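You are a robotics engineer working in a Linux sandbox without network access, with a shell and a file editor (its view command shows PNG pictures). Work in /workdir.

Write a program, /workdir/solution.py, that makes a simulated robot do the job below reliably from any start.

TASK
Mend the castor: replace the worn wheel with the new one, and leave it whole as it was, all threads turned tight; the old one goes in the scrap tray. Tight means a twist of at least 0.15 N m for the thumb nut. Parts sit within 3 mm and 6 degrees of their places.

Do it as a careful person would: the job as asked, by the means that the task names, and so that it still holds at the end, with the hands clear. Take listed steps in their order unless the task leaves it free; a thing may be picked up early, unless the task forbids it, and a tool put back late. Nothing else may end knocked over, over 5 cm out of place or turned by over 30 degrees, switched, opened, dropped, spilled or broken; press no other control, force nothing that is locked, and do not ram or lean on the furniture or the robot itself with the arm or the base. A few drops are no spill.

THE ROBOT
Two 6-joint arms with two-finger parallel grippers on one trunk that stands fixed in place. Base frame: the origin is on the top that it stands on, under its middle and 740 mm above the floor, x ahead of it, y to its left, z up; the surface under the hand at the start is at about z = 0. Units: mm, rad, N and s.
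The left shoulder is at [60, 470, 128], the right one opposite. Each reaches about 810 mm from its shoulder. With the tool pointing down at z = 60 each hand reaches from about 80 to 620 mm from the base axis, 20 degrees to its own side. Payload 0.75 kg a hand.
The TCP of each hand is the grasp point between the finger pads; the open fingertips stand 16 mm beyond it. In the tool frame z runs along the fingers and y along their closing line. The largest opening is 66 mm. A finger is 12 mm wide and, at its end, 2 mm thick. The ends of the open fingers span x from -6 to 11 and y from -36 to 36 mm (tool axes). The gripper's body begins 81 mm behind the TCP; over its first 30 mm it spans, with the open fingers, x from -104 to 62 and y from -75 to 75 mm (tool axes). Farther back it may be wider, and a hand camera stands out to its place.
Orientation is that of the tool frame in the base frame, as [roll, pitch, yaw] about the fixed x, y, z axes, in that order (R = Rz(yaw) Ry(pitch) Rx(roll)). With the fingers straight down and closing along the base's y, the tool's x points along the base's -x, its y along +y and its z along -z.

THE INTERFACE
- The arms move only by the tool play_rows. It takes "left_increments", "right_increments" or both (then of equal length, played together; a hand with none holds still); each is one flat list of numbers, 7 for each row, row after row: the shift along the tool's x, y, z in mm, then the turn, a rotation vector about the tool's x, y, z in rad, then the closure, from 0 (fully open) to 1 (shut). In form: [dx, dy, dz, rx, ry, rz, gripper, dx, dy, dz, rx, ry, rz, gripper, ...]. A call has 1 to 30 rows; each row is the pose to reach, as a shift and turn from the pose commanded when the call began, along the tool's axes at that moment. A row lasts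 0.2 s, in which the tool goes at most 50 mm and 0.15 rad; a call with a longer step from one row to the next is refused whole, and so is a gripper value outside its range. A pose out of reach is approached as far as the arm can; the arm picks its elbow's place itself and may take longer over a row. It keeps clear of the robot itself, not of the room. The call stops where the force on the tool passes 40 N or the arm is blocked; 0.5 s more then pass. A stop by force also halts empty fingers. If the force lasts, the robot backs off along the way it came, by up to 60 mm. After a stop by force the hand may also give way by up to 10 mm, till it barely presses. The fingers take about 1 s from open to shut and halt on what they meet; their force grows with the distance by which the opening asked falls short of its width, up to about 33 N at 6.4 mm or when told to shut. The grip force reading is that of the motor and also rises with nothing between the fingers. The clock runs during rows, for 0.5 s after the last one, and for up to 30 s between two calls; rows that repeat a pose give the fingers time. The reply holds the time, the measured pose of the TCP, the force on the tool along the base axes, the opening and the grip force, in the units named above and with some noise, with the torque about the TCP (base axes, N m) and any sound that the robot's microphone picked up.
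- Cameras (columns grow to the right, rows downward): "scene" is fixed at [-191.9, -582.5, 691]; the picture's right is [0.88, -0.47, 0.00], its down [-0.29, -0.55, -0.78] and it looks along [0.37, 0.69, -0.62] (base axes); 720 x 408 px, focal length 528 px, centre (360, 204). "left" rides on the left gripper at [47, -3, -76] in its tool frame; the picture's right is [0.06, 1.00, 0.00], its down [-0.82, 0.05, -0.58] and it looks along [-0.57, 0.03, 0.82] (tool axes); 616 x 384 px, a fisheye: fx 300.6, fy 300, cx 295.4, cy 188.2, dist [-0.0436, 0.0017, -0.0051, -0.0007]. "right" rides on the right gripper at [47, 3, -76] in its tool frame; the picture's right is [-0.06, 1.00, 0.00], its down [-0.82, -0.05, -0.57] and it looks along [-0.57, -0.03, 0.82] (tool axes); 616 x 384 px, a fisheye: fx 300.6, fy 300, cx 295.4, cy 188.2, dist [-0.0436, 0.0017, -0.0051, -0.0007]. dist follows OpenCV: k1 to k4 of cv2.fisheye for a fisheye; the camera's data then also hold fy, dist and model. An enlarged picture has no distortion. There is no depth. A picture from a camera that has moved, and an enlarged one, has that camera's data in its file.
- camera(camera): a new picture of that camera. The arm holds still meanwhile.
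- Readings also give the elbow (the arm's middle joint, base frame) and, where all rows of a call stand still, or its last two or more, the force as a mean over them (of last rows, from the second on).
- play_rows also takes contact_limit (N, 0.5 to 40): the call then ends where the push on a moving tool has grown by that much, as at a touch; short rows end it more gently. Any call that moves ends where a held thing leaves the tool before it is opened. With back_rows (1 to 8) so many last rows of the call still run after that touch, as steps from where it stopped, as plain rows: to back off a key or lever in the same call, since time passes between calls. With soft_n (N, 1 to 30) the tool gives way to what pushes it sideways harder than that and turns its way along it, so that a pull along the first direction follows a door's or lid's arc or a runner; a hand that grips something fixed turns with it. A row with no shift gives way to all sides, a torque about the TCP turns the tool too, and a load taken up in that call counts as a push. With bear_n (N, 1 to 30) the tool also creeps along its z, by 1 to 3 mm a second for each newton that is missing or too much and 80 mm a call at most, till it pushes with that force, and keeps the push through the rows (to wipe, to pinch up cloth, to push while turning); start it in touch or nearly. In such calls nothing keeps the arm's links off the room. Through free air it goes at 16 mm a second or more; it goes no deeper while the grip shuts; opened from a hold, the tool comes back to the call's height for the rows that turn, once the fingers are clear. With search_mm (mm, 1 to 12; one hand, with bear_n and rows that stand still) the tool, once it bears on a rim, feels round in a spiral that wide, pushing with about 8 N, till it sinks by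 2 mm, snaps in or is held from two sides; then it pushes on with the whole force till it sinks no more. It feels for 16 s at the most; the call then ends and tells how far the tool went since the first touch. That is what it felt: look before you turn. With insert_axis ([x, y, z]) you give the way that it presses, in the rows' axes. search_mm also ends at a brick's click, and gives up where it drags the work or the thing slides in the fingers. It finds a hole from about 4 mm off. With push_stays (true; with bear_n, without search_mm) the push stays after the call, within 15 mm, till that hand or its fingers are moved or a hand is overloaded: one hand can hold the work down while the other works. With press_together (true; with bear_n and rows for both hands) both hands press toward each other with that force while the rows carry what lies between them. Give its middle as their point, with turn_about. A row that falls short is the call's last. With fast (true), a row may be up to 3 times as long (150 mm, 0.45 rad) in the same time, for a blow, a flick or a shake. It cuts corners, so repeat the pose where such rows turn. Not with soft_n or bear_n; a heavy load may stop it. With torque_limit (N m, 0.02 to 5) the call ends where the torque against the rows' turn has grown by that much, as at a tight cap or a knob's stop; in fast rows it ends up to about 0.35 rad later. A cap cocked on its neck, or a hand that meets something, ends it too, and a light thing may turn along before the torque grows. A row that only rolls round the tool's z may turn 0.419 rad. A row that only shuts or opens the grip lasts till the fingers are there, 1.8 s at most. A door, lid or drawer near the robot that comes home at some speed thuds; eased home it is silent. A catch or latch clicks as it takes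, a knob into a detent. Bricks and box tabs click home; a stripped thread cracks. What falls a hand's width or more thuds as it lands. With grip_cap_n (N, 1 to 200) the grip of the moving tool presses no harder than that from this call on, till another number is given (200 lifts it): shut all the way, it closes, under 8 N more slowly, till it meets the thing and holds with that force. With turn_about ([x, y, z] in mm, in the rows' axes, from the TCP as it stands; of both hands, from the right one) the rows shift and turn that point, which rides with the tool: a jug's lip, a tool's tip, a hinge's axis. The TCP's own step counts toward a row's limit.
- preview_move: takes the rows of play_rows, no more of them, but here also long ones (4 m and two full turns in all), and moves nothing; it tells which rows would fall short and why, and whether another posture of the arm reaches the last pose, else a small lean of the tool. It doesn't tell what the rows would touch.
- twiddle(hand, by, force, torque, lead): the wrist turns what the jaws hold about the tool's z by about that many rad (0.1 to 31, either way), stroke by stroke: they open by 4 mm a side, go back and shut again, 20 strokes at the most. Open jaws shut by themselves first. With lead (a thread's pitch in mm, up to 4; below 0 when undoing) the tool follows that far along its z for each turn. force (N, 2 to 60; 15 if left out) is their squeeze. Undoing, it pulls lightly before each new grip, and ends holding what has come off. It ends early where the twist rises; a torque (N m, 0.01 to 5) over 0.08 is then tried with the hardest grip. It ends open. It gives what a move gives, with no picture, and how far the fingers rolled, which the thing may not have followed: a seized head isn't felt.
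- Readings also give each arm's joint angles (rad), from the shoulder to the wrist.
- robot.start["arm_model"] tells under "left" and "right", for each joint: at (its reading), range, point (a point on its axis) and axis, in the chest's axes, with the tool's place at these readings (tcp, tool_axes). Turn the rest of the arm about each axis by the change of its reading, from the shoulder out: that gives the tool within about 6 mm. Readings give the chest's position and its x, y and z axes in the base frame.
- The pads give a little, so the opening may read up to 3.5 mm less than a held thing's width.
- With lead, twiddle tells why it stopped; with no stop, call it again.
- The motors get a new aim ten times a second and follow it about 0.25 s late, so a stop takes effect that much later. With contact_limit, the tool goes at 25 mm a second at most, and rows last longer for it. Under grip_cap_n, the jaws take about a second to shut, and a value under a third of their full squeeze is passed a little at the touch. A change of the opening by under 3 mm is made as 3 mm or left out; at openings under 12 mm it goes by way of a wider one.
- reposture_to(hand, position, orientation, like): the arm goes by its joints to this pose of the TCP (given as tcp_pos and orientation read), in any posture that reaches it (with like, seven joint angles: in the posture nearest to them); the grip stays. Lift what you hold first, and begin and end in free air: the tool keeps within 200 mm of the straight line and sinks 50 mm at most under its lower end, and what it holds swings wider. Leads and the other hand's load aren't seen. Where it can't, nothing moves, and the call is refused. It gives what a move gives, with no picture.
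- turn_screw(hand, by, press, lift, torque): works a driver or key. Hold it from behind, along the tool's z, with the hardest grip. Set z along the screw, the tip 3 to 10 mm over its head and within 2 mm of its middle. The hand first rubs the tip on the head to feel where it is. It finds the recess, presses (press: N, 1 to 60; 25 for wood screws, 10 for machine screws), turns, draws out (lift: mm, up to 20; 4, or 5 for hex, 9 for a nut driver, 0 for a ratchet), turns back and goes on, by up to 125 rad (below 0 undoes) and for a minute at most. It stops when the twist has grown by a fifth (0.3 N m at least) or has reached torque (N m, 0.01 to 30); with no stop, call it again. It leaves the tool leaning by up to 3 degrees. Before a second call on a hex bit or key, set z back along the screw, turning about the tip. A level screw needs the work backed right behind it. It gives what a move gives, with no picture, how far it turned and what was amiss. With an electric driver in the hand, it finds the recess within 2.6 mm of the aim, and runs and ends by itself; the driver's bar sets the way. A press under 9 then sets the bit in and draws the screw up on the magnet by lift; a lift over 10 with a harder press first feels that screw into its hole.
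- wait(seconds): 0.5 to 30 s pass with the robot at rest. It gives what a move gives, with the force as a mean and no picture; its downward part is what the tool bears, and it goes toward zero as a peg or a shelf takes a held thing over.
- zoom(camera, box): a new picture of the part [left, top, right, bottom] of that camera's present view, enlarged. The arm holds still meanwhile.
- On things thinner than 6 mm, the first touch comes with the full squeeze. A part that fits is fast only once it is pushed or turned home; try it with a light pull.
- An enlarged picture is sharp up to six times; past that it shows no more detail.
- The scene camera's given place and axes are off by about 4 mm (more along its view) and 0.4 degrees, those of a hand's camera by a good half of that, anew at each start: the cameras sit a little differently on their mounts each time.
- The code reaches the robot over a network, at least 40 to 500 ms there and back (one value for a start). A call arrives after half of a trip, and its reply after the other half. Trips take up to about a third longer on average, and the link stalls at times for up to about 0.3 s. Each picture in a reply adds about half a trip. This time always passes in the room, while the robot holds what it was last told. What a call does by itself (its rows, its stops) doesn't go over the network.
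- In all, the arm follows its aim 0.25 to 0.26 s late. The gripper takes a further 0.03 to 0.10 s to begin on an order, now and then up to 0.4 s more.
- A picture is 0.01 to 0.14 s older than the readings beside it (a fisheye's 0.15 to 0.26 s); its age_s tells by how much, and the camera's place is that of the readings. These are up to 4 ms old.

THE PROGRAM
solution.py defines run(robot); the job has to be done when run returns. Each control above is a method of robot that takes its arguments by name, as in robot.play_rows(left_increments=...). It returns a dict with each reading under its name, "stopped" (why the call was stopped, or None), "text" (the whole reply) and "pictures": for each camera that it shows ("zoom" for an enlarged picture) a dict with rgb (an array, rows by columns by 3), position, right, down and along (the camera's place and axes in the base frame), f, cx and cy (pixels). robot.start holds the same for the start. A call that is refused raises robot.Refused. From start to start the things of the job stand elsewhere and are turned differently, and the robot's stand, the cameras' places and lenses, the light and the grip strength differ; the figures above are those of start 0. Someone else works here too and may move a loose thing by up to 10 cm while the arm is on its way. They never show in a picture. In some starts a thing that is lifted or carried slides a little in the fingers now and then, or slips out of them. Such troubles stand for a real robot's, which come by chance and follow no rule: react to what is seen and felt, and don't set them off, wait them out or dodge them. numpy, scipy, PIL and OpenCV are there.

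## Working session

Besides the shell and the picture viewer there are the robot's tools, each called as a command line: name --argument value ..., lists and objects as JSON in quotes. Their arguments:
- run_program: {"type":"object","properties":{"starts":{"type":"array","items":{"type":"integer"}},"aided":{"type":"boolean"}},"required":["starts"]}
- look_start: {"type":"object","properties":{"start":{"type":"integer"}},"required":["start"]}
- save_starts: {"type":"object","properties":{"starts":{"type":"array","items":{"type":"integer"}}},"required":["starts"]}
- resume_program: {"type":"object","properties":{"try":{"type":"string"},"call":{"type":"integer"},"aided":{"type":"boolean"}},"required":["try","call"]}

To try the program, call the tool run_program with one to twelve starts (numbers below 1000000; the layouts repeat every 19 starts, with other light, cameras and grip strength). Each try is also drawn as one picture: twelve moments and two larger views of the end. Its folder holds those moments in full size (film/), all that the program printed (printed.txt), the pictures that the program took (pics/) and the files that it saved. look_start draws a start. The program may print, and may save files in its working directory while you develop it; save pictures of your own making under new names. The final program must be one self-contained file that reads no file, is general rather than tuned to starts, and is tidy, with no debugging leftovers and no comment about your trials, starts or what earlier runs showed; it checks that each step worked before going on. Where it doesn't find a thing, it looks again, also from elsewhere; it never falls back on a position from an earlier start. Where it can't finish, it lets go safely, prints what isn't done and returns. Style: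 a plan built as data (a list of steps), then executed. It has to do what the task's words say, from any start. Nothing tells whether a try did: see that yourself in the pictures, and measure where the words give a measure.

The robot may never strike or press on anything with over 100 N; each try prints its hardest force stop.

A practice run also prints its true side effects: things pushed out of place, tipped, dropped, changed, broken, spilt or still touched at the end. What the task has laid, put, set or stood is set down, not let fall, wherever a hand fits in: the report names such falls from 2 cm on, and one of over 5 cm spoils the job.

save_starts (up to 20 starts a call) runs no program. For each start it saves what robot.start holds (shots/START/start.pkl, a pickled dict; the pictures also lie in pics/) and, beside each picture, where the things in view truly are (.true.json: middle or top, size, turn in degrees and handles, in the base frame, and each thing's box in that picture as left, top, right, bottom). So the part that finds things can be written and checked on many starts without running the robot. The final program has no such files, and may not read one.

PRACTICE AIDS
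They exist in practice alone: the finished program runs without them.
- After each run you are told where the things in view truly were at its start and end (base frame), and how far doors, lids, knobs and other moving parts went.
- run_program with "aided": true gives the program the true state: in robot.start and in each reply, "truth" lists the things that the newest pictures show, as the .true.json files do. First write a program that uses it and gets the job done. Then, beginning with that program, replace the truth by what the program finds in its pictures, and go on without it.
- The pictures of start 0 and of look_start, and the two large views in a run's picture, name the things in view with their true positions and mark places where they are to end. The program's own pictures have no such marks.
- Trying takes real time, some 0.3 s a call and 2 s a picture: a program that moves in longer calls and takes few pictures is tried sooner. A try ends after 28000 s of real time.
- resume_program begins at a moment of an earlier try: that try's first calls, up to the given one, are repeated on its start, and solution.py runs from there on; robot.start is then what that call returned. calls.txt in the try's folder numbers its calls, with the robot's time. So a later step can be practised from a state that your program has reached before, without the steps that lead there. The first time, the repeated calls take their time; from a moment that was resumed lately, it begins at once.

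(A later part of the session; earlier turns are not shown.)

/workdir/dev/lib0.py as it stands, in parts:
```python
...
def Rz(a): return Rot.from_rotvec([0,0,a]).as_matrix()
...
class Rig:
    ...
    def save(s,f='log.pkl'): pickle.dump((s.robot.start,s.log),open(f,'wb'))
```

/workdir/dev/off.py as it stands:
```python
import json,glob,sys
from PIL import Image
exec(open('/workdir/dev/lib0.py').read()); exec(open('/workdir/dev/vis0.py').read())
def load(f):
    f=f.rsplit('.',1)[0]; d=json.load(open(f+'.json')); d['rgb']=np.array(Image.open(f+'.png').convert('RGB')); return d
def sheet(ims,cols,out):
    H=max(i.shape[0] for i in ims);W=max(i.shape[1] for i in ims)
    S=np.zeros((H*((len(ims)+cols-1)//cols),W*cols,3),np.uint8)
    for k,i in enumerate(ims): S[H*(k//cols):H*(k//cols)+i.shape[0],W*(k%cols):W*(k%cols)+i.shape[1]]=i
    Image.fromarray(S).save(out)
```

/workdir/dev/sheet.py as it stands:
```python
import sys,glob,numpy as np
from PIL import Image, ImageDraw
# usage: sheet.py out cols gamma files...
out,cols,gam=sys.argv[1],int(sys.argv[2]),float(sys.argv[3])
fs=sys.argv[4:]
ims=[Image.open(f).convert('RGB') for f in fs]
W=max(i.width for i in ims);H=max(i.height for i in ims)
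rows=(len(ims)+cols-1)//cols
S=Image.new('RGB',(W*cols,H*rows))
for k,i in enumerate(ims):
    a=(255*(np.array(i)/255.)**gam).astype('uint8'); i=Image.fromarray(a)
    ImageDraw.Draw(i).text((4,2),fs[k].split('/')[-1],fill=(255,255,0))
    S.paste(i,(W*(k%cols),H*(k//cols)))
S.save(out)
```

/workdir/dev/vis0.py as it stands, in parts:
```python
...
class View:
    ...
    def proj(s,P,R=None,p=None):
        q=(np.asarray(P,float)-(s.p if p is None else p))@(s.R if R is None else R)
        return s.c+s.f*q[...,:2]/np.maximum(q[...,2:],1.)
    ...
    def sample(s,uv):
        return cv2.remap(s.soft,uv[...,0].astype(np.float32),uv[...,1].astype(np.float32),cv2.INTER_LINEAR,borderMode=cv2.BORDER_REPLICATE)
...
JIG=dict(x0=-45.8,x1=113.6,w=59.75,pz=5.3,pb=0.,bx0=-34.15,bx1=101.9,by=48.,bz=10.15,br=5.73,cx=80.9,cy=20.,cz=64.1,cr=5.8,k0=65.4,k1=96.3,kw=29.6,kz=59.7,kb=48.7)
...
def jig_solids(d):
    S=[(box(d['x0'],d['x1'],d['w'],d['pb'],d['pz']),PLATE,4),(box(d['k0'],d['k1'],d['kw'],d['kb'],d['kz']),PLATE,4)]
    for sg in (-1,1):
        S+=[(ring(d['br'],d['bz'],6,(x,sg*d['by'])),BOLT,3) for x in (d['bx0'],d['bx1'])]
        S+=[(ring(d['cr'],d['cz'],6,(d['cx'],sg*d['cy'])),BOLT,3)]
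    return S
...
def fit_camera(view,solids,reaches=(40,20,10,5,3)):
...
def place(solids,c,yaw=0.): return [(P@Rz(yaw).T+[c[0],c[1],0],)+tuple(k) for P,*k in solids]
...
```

```bash
cd /workdir; cat > dev/col.py <<'EOF'
exec(open('/workdir/dev/off.py').read())
C={0:(190,30),1:(140,30),2:(240,80),3:(240,-20),4:(240,-20),5:(90,80),6:(140,30),7:(140,30),8:(290,-120),9:(140,-20),10:(240,-20),11:(190,-20),12:(290,30),13:(190,80),14:(240,30),15:(240,-20),16:(140,30),17:(290,-70),18:(240,-70)}
import colorsys
def hsv(im): 
    return cv2.cvtColor(im.astype(np.float32),cv2.COLOR_RGB2HSV)
for s in range(19):
    st=pickle.load(open(f'shots/{s}/start.pkl','rb')); v=View(st['pictures']['scene']); Hh=hsv(v.soft)
    T={t['name']:t for t in json.load(open(f'shots/{s}/pics/000_scene.true.json')) if 'centre' in t} if isinstance(json.load(open(f'shots/{s}/pics/000_scene.true.json')),list) else {t['name']:t for t in json.load(open(f'shots/{s}/pics/000_scene.true.json'))['things'] if 'centre' in t}
    c=np.array(C[s]); out=[]
    for name,P,r,h0 in (('cap',[*c,95],25,130),('wheel',[*T['new wheel']['centre'][:2],22],25,8),('tray',[c[0],c[1]-240,10],50,52),('jig',[c[0]+30,c[1],5],60,215)):
        u=v.proj(P); k=int(r*v.f/np.linalg.norm(v.p-P))+2; W=Hh[max(0,int(u[1])-k):int(u[1])+k,max(0,int(u[0])-k):int(u[0])+k].reshape(-1,3)
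        d=(W[:,0]-h0+180)%360-180; m=(abs(d)<35)&(W[:,1]>.25)
        out.append('%s h%4.0f±%2.0f s%.2f v%.2f'%(name,h0+np.median(d[m]),np.std(d[m]),np.median(W[m,1]),np.median(W[m,2])))
    print(s,v.white,*out,sep=' | ')
for f,pts in (('runs/015_start3/pics/319_zoom.png',[(305,262),(305,237),(280,280),(20,220)]),('runs/015_start3/pics/300_zoom.png',[(308,250),(308,218),(100,480),(150,350)]),('runs/015_start3/pics/314_zoom.png',[(300,200),(300,175),(330,260),(200,200),(300,360),(10,180)])):
    v=View(load(f)); Hh=hsv(v.soft); print(f,v.white,[Hh[y,x] for x,y in pts])
EOF
python3 dev/col.py; python3 dev/sheet.py v/a.png 4 0.7 runs/014_start3/pics/{188,198,213,224,229,235,238,245}_zoom.png runs/019_start3/pics/*zoom.png;  python3 -c "
from PIL import Image
i=Image.open('v/a.png'); print(i.size); i.resize((i.width*2//3,i.height*2//3)).save('v/a.png')"
```

```text
0 | [107.7  106.05  96.3 ] | cap h 133± 3 s0.55 v0.73 | wheel h   1± 5 s0.57 v0.88 | tray h  48± 1 s0.90 v1.16 | jig h 219± 2 s0.62 v0.56
1 | [101.64 108.55 102.86] | cap h 136± 6 s0.55 v0.59 | wheel h   2± 6 s0.66 v0.76 | tray h  48± 1 s0.81 v1.00 | jig h 218± 3 s0.61 v0.49
2 | [92.1  90.16 81.15] | cap h 133± 8 s0.53 v0.54 | wheel h   2± 6 s0.65 v0.87 | tray h  48± 0 s0.88 v1.03 | jig h 219± 2 s0.63 v0.47
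3 | [112.2  111.53 105.31] | cap h 134± 6 s0.51 v0.62 | wheel h   2± 5 s0.63 v0.82 | tray h  48± 0 s0.81 v1.07 | jig h 219± 3 s0.58 v0.54
4 | [89.4  87.26 78.24] | cap h 133±11 s0.54 v0.61 | wheel h  -0± 6 s0.58 v0.94 | tray h  48± 1 s0.86 v1.16 | jig h 219± 5 s0.61 v0.53
5 | [105.66 109.18 100.35] | cap h 135± 4 s0.52 v0.64 | wheel h   4± 5 s0.69 v0.87 | tray h  48± 1 s0.82 v1.08 | jig h 218± 3 s0.60 v0.52
6 | [94.67 92.26 79.94] | cap h 134± 7 s0.54 v0.68 | wheel h   3± 6 s0.65 v0.91 | tray h  48± 1 s0.86 v1.14 | jig h 218± 3 s0.62 v0.52
7 | [111.4  107.74  96.7 ] | cap h 133± 7 s0.51 v0.62 | wheel h   1± 5 s0.61 v0.89 | tray h  48± 1 s0.82 v1.04 | jig h 219± 4 s0.59 v0.49
8 | [97.41 97.61 87.38] | cap h 133± 4 s0.54 v0.78 | wheel h   1± 5 s0.58 v0.90 | tray h  48± 1 s0.87 v1.14 | jig h 219± 1 s0.61 v0.62
9 | [117.01 111.02  99.4 ] | cap h 133± 8 s0.55 v0.60 | wheel h   4± 6 s0.71 v0.81 | tray h  48± 1 s0.87 v1.00 | jig h 219± 3 s0.62 v0.45
10 | [74.94 79.85 74.38] | cap h 135± 4 s0.58 v0.68 | wheel h   2± 5 s0.64 v0.83 | tray h  49± 0 s0.91 v1.18 | jig h 218± 3 s0.68 v0.53
11 | [94.96 89.65 75.62] | cap h 131± 5 s0.55 v0.72 | wheel h   2± 4 s0.57 v0.90 | tray h  48± 0 s0.93 v1.17 | jig h 220± 2 s0.62 v0.55
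12 | [105.36 115.24 108.73] | cap h 133± 3 s0.51 v0.72 | wheel h  -1± 4 s0.48 v0.87 | tray h  47± 1 s0.90 v1.27 | jig h 219± 1 s0.60 v0.56
13 | [96.73 95.32 88.8 ] | cap h 134± 5 s0.55 v0.65 | wheel h   4± 5 s0.71 v0.83 | tray h  48± 1 s0.84 v1.05 | jig h 219± 2 s0.60 v0.52
14 | [93.34 95.48 84.74] | cap h 131± 6 s0.45 v0.73 | wheel h  -0±11 s0.51 v0.93 | tray h  47± 1 s0.89 v1.28 | jig h 219± 2 s0.59 v0.58
15 | [91.99 93.55 83.03] | cap h 134± 8 s0.54 v0.66 | wheel h   4± 5 s0.62 v0.75 | tray h  48± 1 s0.85 v1.12 | jig h 218± 3 s0.61 v0.56
16 | [96.42 95.77 91.22] | cap h 134± 4 s0.54 v0.64 | wheel h   4± 4 s0.73 v0.82 | tray h  48± 1 s0.81 v1.07 | jig h 219± 2 s0.61 v0.52
17 | [95.31 94.07 85.21] | cap h 134± 7 s0.53 v0.63 | wheel h   2± 6 s0.67 v0.90 | tray h  48± 1 s0.85 v1.08 | jig h 219± 2 s0.61 v0.53
18 | [64.6  67.9  64.74] | cap h 135± 5 s0.59 v0.64 | wheel h   3± 5 s0.69 v0.78 | tray h  48± 1 s0.88 v1.15 | jig h 218± 3 s0.68 v0.54
runs/015_start3/pics/319_zoom.png [99.34 98.67 94.87] [array([41.62,  0.87,  0.4 ], dtype=float32), array([38.18,  0.45,  0.8 ], dtype=float32), array([41.99,  0.9 ,  0.4 ], dtype=float32), array([46.08,  0.64,  0.58], dtype=float32)]
runs/015_start3/pics/300_zoom.png [103.58 102.39  97.87] [array([229.93,   0.17,   0.29], dtype=float32), array([182.58,   0.02,   0.44], dtype=float32), array([78.63,  0.1 ,  0.11], dtype=float32), array([32.48,  0.02,  0.18], dtype=float32)]
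runs/015_start3/pics/314_zoom.png [104.11 103.36  98.9 ] [array([2.67, 0.78, 0.76], dtype=float32), array([227.03,   0.15,   0.79], dtype=float32), array([224.27,   0.15,   0.26], dtype=float32), array([219.84,   0.59,   0.63], dtype=float32), array([223.3 ,   0.17,   0.24], dtype=float32), array([133.78,   0.57,   0.68], dtype=float32)]
(2464, 2464)
```

View /workdir/v/a.png

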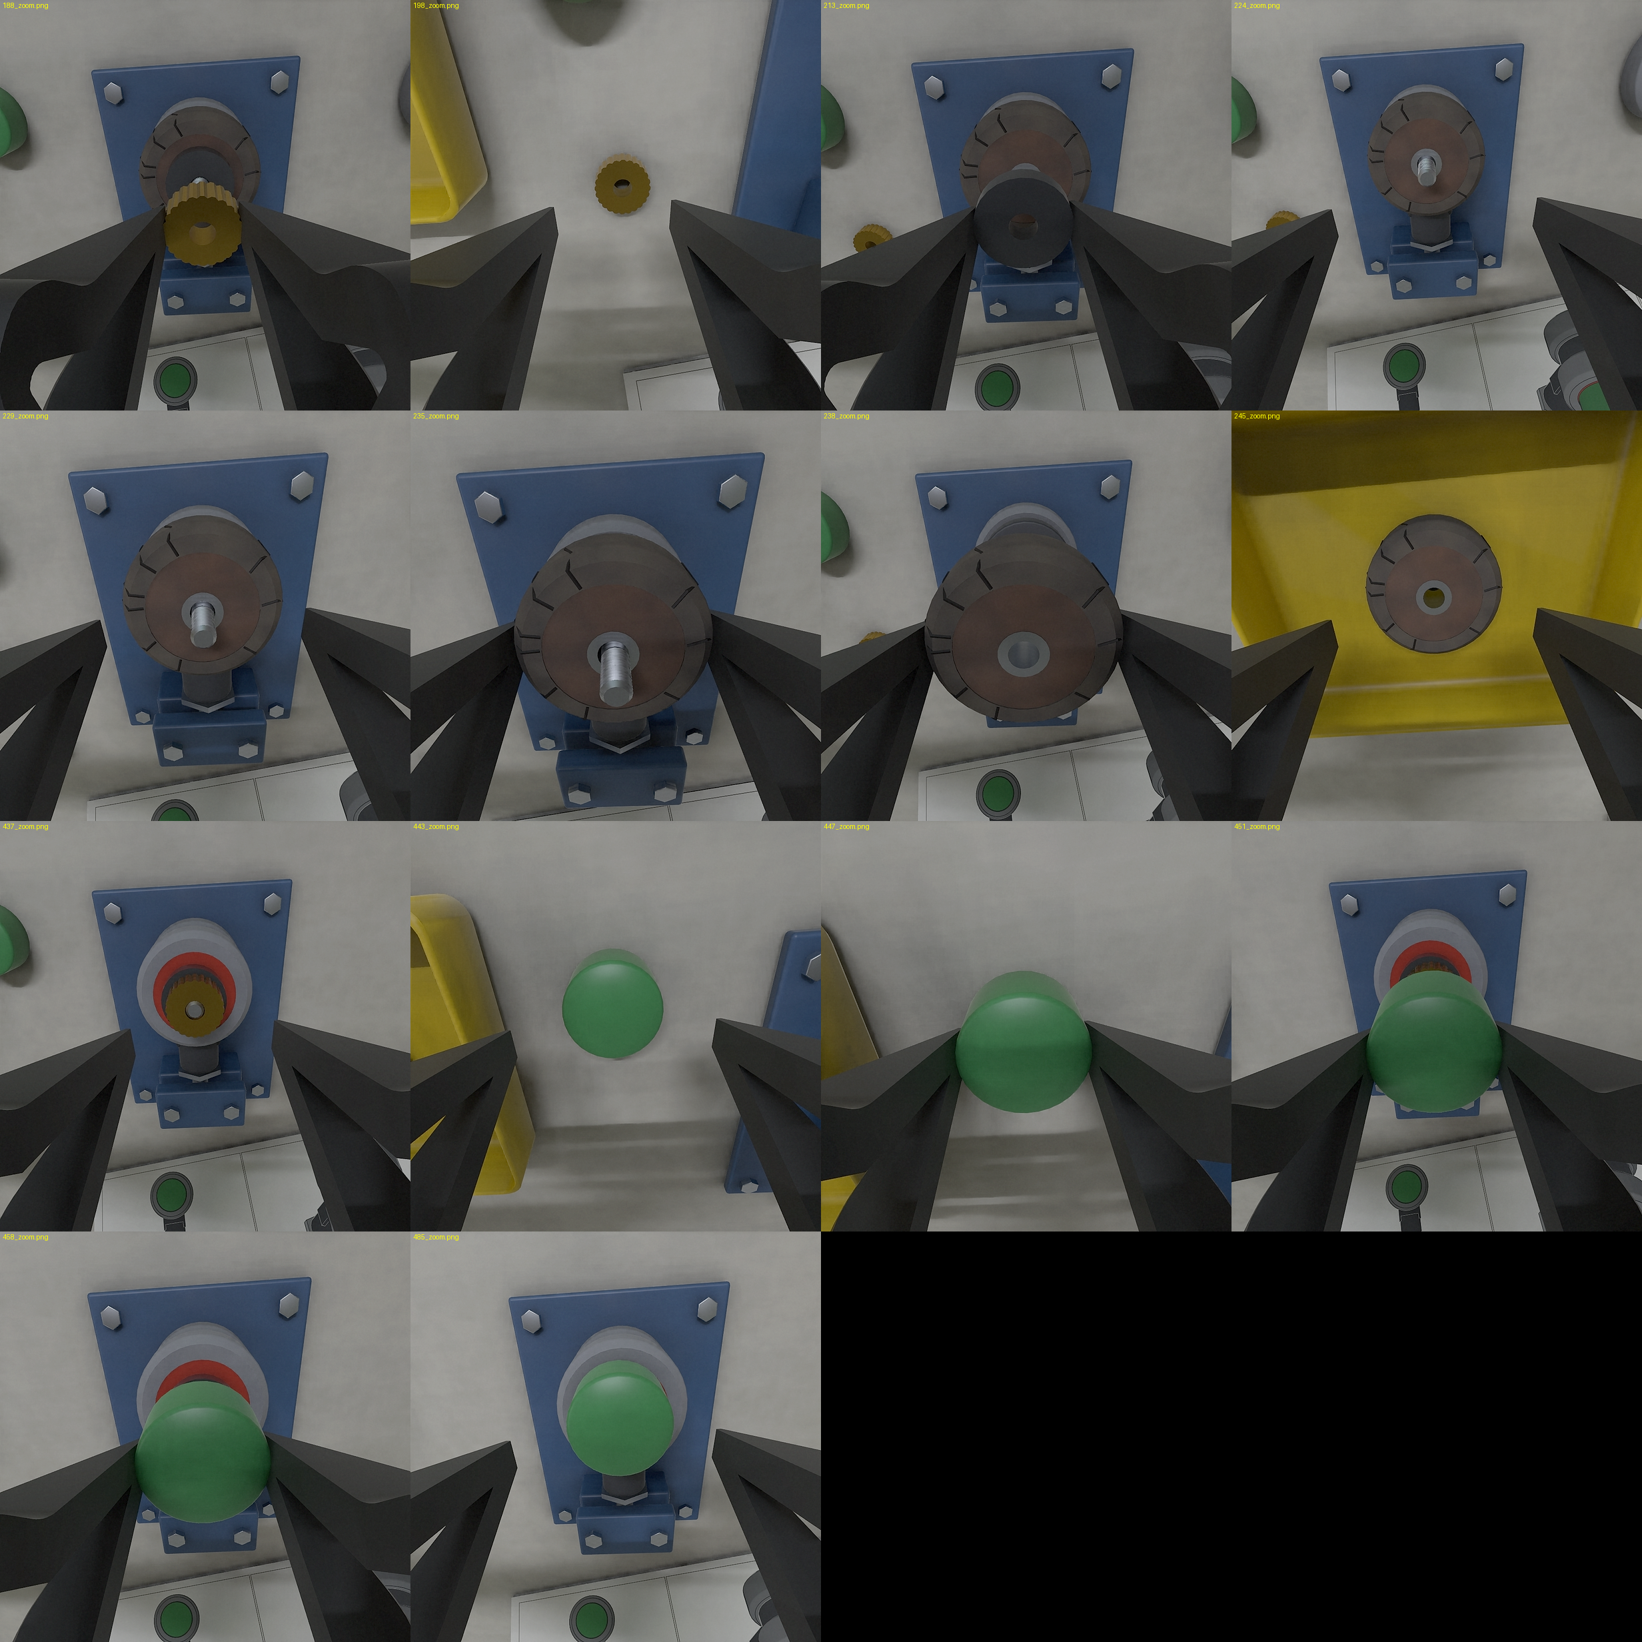

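```bash
cd /workdir; cat > dev/leaf.py <<'EOF'
exec(open('/workdir/dev/off.py').read())
C={0:(190,30),1:(140,30),2:(240,80),3:(240,-20),4:(240,-20),5:(90,80),6:(140,30),7:(140,30),8:(290,-120),9:(140,-20),10:(240,-20),11:(190,-20),12:(290,30),13:(190,80),14:(240,30),15:(240,-20),16:(140,30),17:(290,-70),18:(240,-70)}
ims=[]
for s in (18,4,8,12,9,7):
    st=pickle.load(open(f'shots/{s}/start.pkl','rb')); v=View(st['pictures']['scene'])
    d=json.load(open(f'shots/{s}/pics/000_scene.true.json')); d=d if isinstance(d,list) else d['things']
    L=[t for t in d if t['name']=='leaflet'][0]; a=np.radians(L['yaw']+90)
    i,j,u,r=fit_camera(v,place(jig_solids(JIG)[:2],C[s]),(8,4,2))
    sl=np.radians(63); U,V=np.meshgrid(np.arange(230,-230,-1.),np.arange(320,-20,-1.))
    P=np.stack([-96.5+V*np.cos(sl),U,V*np.sin(sl)],-1)@Rz(a).T+[*L['centre'][:2],0]
    im=(np.clip(v.sample(v.proj(P)),0,1.4)/1.4*255).astype(np.uint8).copy(); cv2.rectangle(im,(20,23),(440,320),(255,0,255),1)
    Hh=cv2.cvtColor(v.sample(v.proj(P)),cv2.COLOR_RGB2HSV)
    for nm,h in (('green',134),('red',2),('brass',40)):
        m=(abs((Hh[...,0]-h+180)%360-180)<20)&(Hh[...,1]>.3)&(Hh[...,2]>.3); n,lab,stt,cen=cv2.connectedComponentsWithStats(m.astype(np.uint8))
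        print(s,nm,[(int(230-c[0]),int(320-c[1]),int(t[4])) for c,t in zip(cen[1:],stt[1:]) if t[4]>80])
    ims.append(im)
sheet(ims,3,'v/a.png')
EOF
python3 dev/leaf.py
```

```text
18 green [(116, 129, 404), (48, 106, 1935), (164, 93, 551), (-125, 35, 821)]
18 red [(16, 266, 111), (67, 229, 545), (-48, 172, 439)]
18 brass [(-182, 263, 324), (-148, 212, 477)]
4 green [(116, 130, 316), (47, 107, 1743), (165, 94, 430), (-126, 37, 725)]
4 red [(68, 231, 554), (-34, 174, 85), (-62, 175, 91)]
4 brass [(-181, 267, 240), (-147, 215, 388)]
8 green [(112, 127, 332), (44, 105, 1772), (163, 91, 440), (-125, 36, 761)]
8 red [(5, 264, 97), (57, 227, 540), (-55, 171, 396)]
8 brass [(-193, 263, 332), (-156, 212, 492)]
12 green [(112, 126, 326), (45, 105, 1667), (162, 93, 371), (-123, 37, 691), (64, 1, 2270)]
12 red [(59, 223, 530), (-53, 167, 402)]
12 brass [(-190, 256, 296), (-154, 207, 444), (-203, -15, 378)]
9 green [(118, 129, 372), (49, 107, 1819), (166, 94, 490), (-126, 37, 728)]
9 red [(73, 229, 465), (-45, 173, 388)]
9 brass [(166, 75, 86)]
7 green [(117, 130, 322), (48, 107, 1769), (165, 95, 420), (-125, 36, 734)]
7 red [(59, 229, 164), (-34, 174, 117), (-62, 174, 114)]
7 brass [(-182, 265, 276), (-148, 214, 415)]
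```

View /workdir/v/a.png

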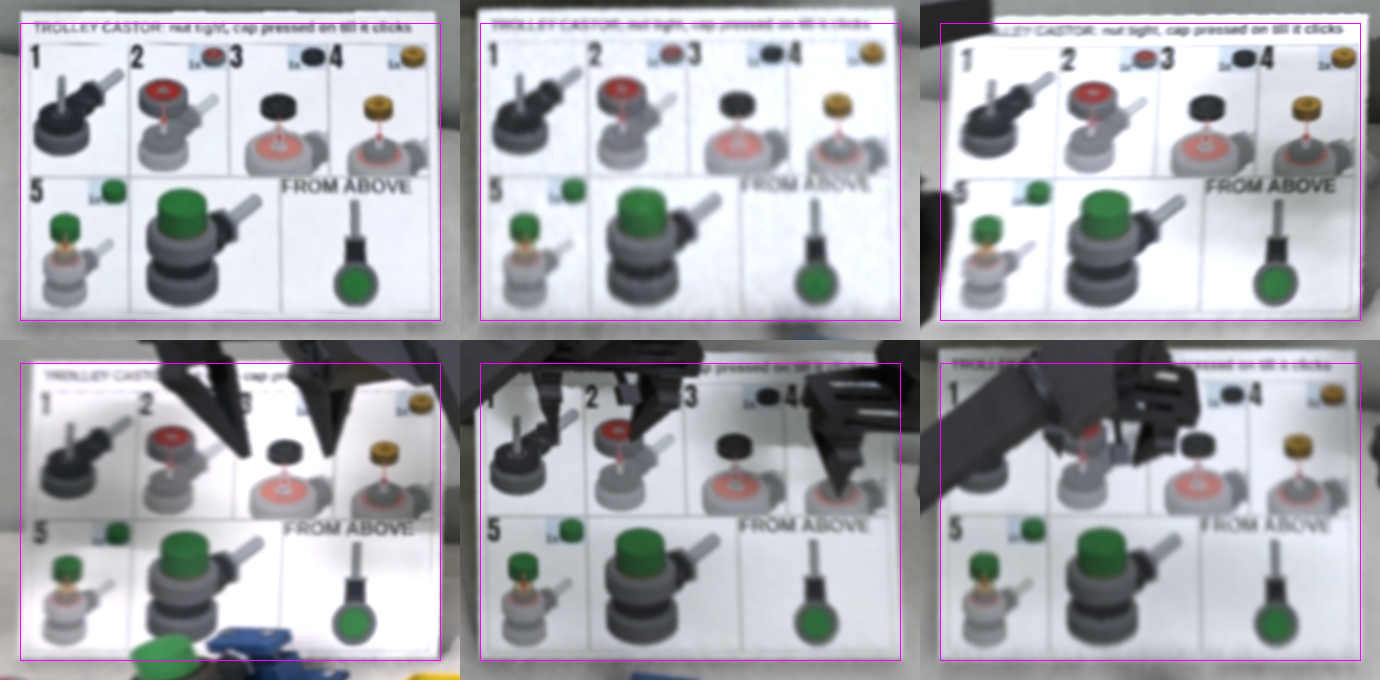

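```bash
cd /workdir; sed -i 's/np.radians(63)/np.radians(65.5)/' dev/leaf.py; python3 dev/leaf.py; python3 - <<'EOF'
import json
print(json.load(open('/workdir/runs/021_start5/pics/005_zoom.json')))
EOF
```

```text
18 green [(116, 132, 414), (48, 109, 1970), (164, 96, 563), (-125, 37, 840)]
18 red [(18, 272, 119), (67, 234, 540), (-47, 176, 440)]
18 brass [(-179, 269, 320), (-145, 217, 484)]
4 green [(117, 134, 327), (48, 110, 1784), (165, 97, 452), (-125, 38, 754)]
4 red [(70, 237, 559), (-59, 181, 95), (-32, 180, 86)]
4 brass [(-177, 274, 238), (-144, 221, 392)]
8 green [(105, 130, 332), (39, 108, 1786), (157, 93, 448), (-126, 37, 778)]
8 red [(-6, 267, 97), (46, 230, 533), (-62, 174, 393)]
8 brass [(-201, 266, 322), (-164, 215, 484)]
12 green [(107, 126, 316), (41, 105, 1643), (158, 93, 373), (-124, 37, 696), (63, 1, 2268)]
12 red [(51, 221, 517), (-58, 167, 393)]
12 brass [(-196, 254, 280), (-159, 206, 434), (-203, -15, 376)]
9 green [(120, 132, 376), (51, 109, 1835), (168, 97, 504), (-125, 38, 742)]
9 red [(77, 233, 462), (-41, 176, 398)]
9 brass [(167, 77, 85)]
7 green [(117, 134, 327), (49, 110, 1811), (166, 98, 426), (-125, 37, 764)]
7 red [(60, 235, 169), (-32, 179, 118), (-59, 180, 115)]
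7 brass [(-177, 272, 274), (-144, 220, 421), (166, 79, 83)]
{'position': [74.8, 77.1, 291.0], 'right': [-0.2367, 0.971, 0.0342], 'down': [0.9405, 0.2202, 0.2586], 'along': [0.2436, 0.0934, -0.9653], 'f': 383.9, 'cx': 296.0, 'cy': 392.3, 'age_s': 0.183}
```

```bash
cd /workdir; sed -i 's/np.radians(65.5)/np.radians(60.)/' dev/leaf.py; python3 dev/leaf.py
```

```text
18 green [(116, 125, 403), (47, 103, 1901), (165, 90, 530), (-126, 34, 794)]
18 red [(15, 260, 114), (66, 223, 546), (-49, 167, 440)]
18 brass [(-186, 258, 330), (-150, 207, 480)]
4 green [(115, 125, 308), (46, 103, 1698), (165, 90, 420), (-126, 35, 704)]
4 red [(66, 224, 547), (-36, 169, 87), (-64, 169, 95)]
4 brass [(-187, 259, 241), (-151, 208, 379)]
8 green [(120, 124, 332), (50, 103, 1761), (169, 89, 432), (-123, 35, 747)]
8 red [(19, 260, 100), (70, 223, 555), (-47, 167, 403)]
8 brass [(-183, 259, 338), (-148, 208, 502)]
12 green [(118, 127, 337), (49, 105, 1701), (167, 93, 383), (-122, 37, 700), (64, 1, 2263)]
12 red [(68, 225, 554), (-47, 169, 411)]
12 brass [(-183, 260, 308), (-148, 209, 462), (-204, -15, 374)]
9 green [(116, 126, 366), (47, 104, 1795), (165, 92, 491), (-127, 36, 712)]
9 red [(68, 225, 473), (-50, 169, 399)]
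9 brass [(165, 73, 82)]
7 green [(116, 126, 316), (47, 103, 1721), (165, 91, 401), (-126, 34, 709)]
7 red [(57, 222, 164), (-36, 168, 118), (-64, 169, 112)]
7 brass [(-188, 258, 274), (-152, 207, 409)]
```

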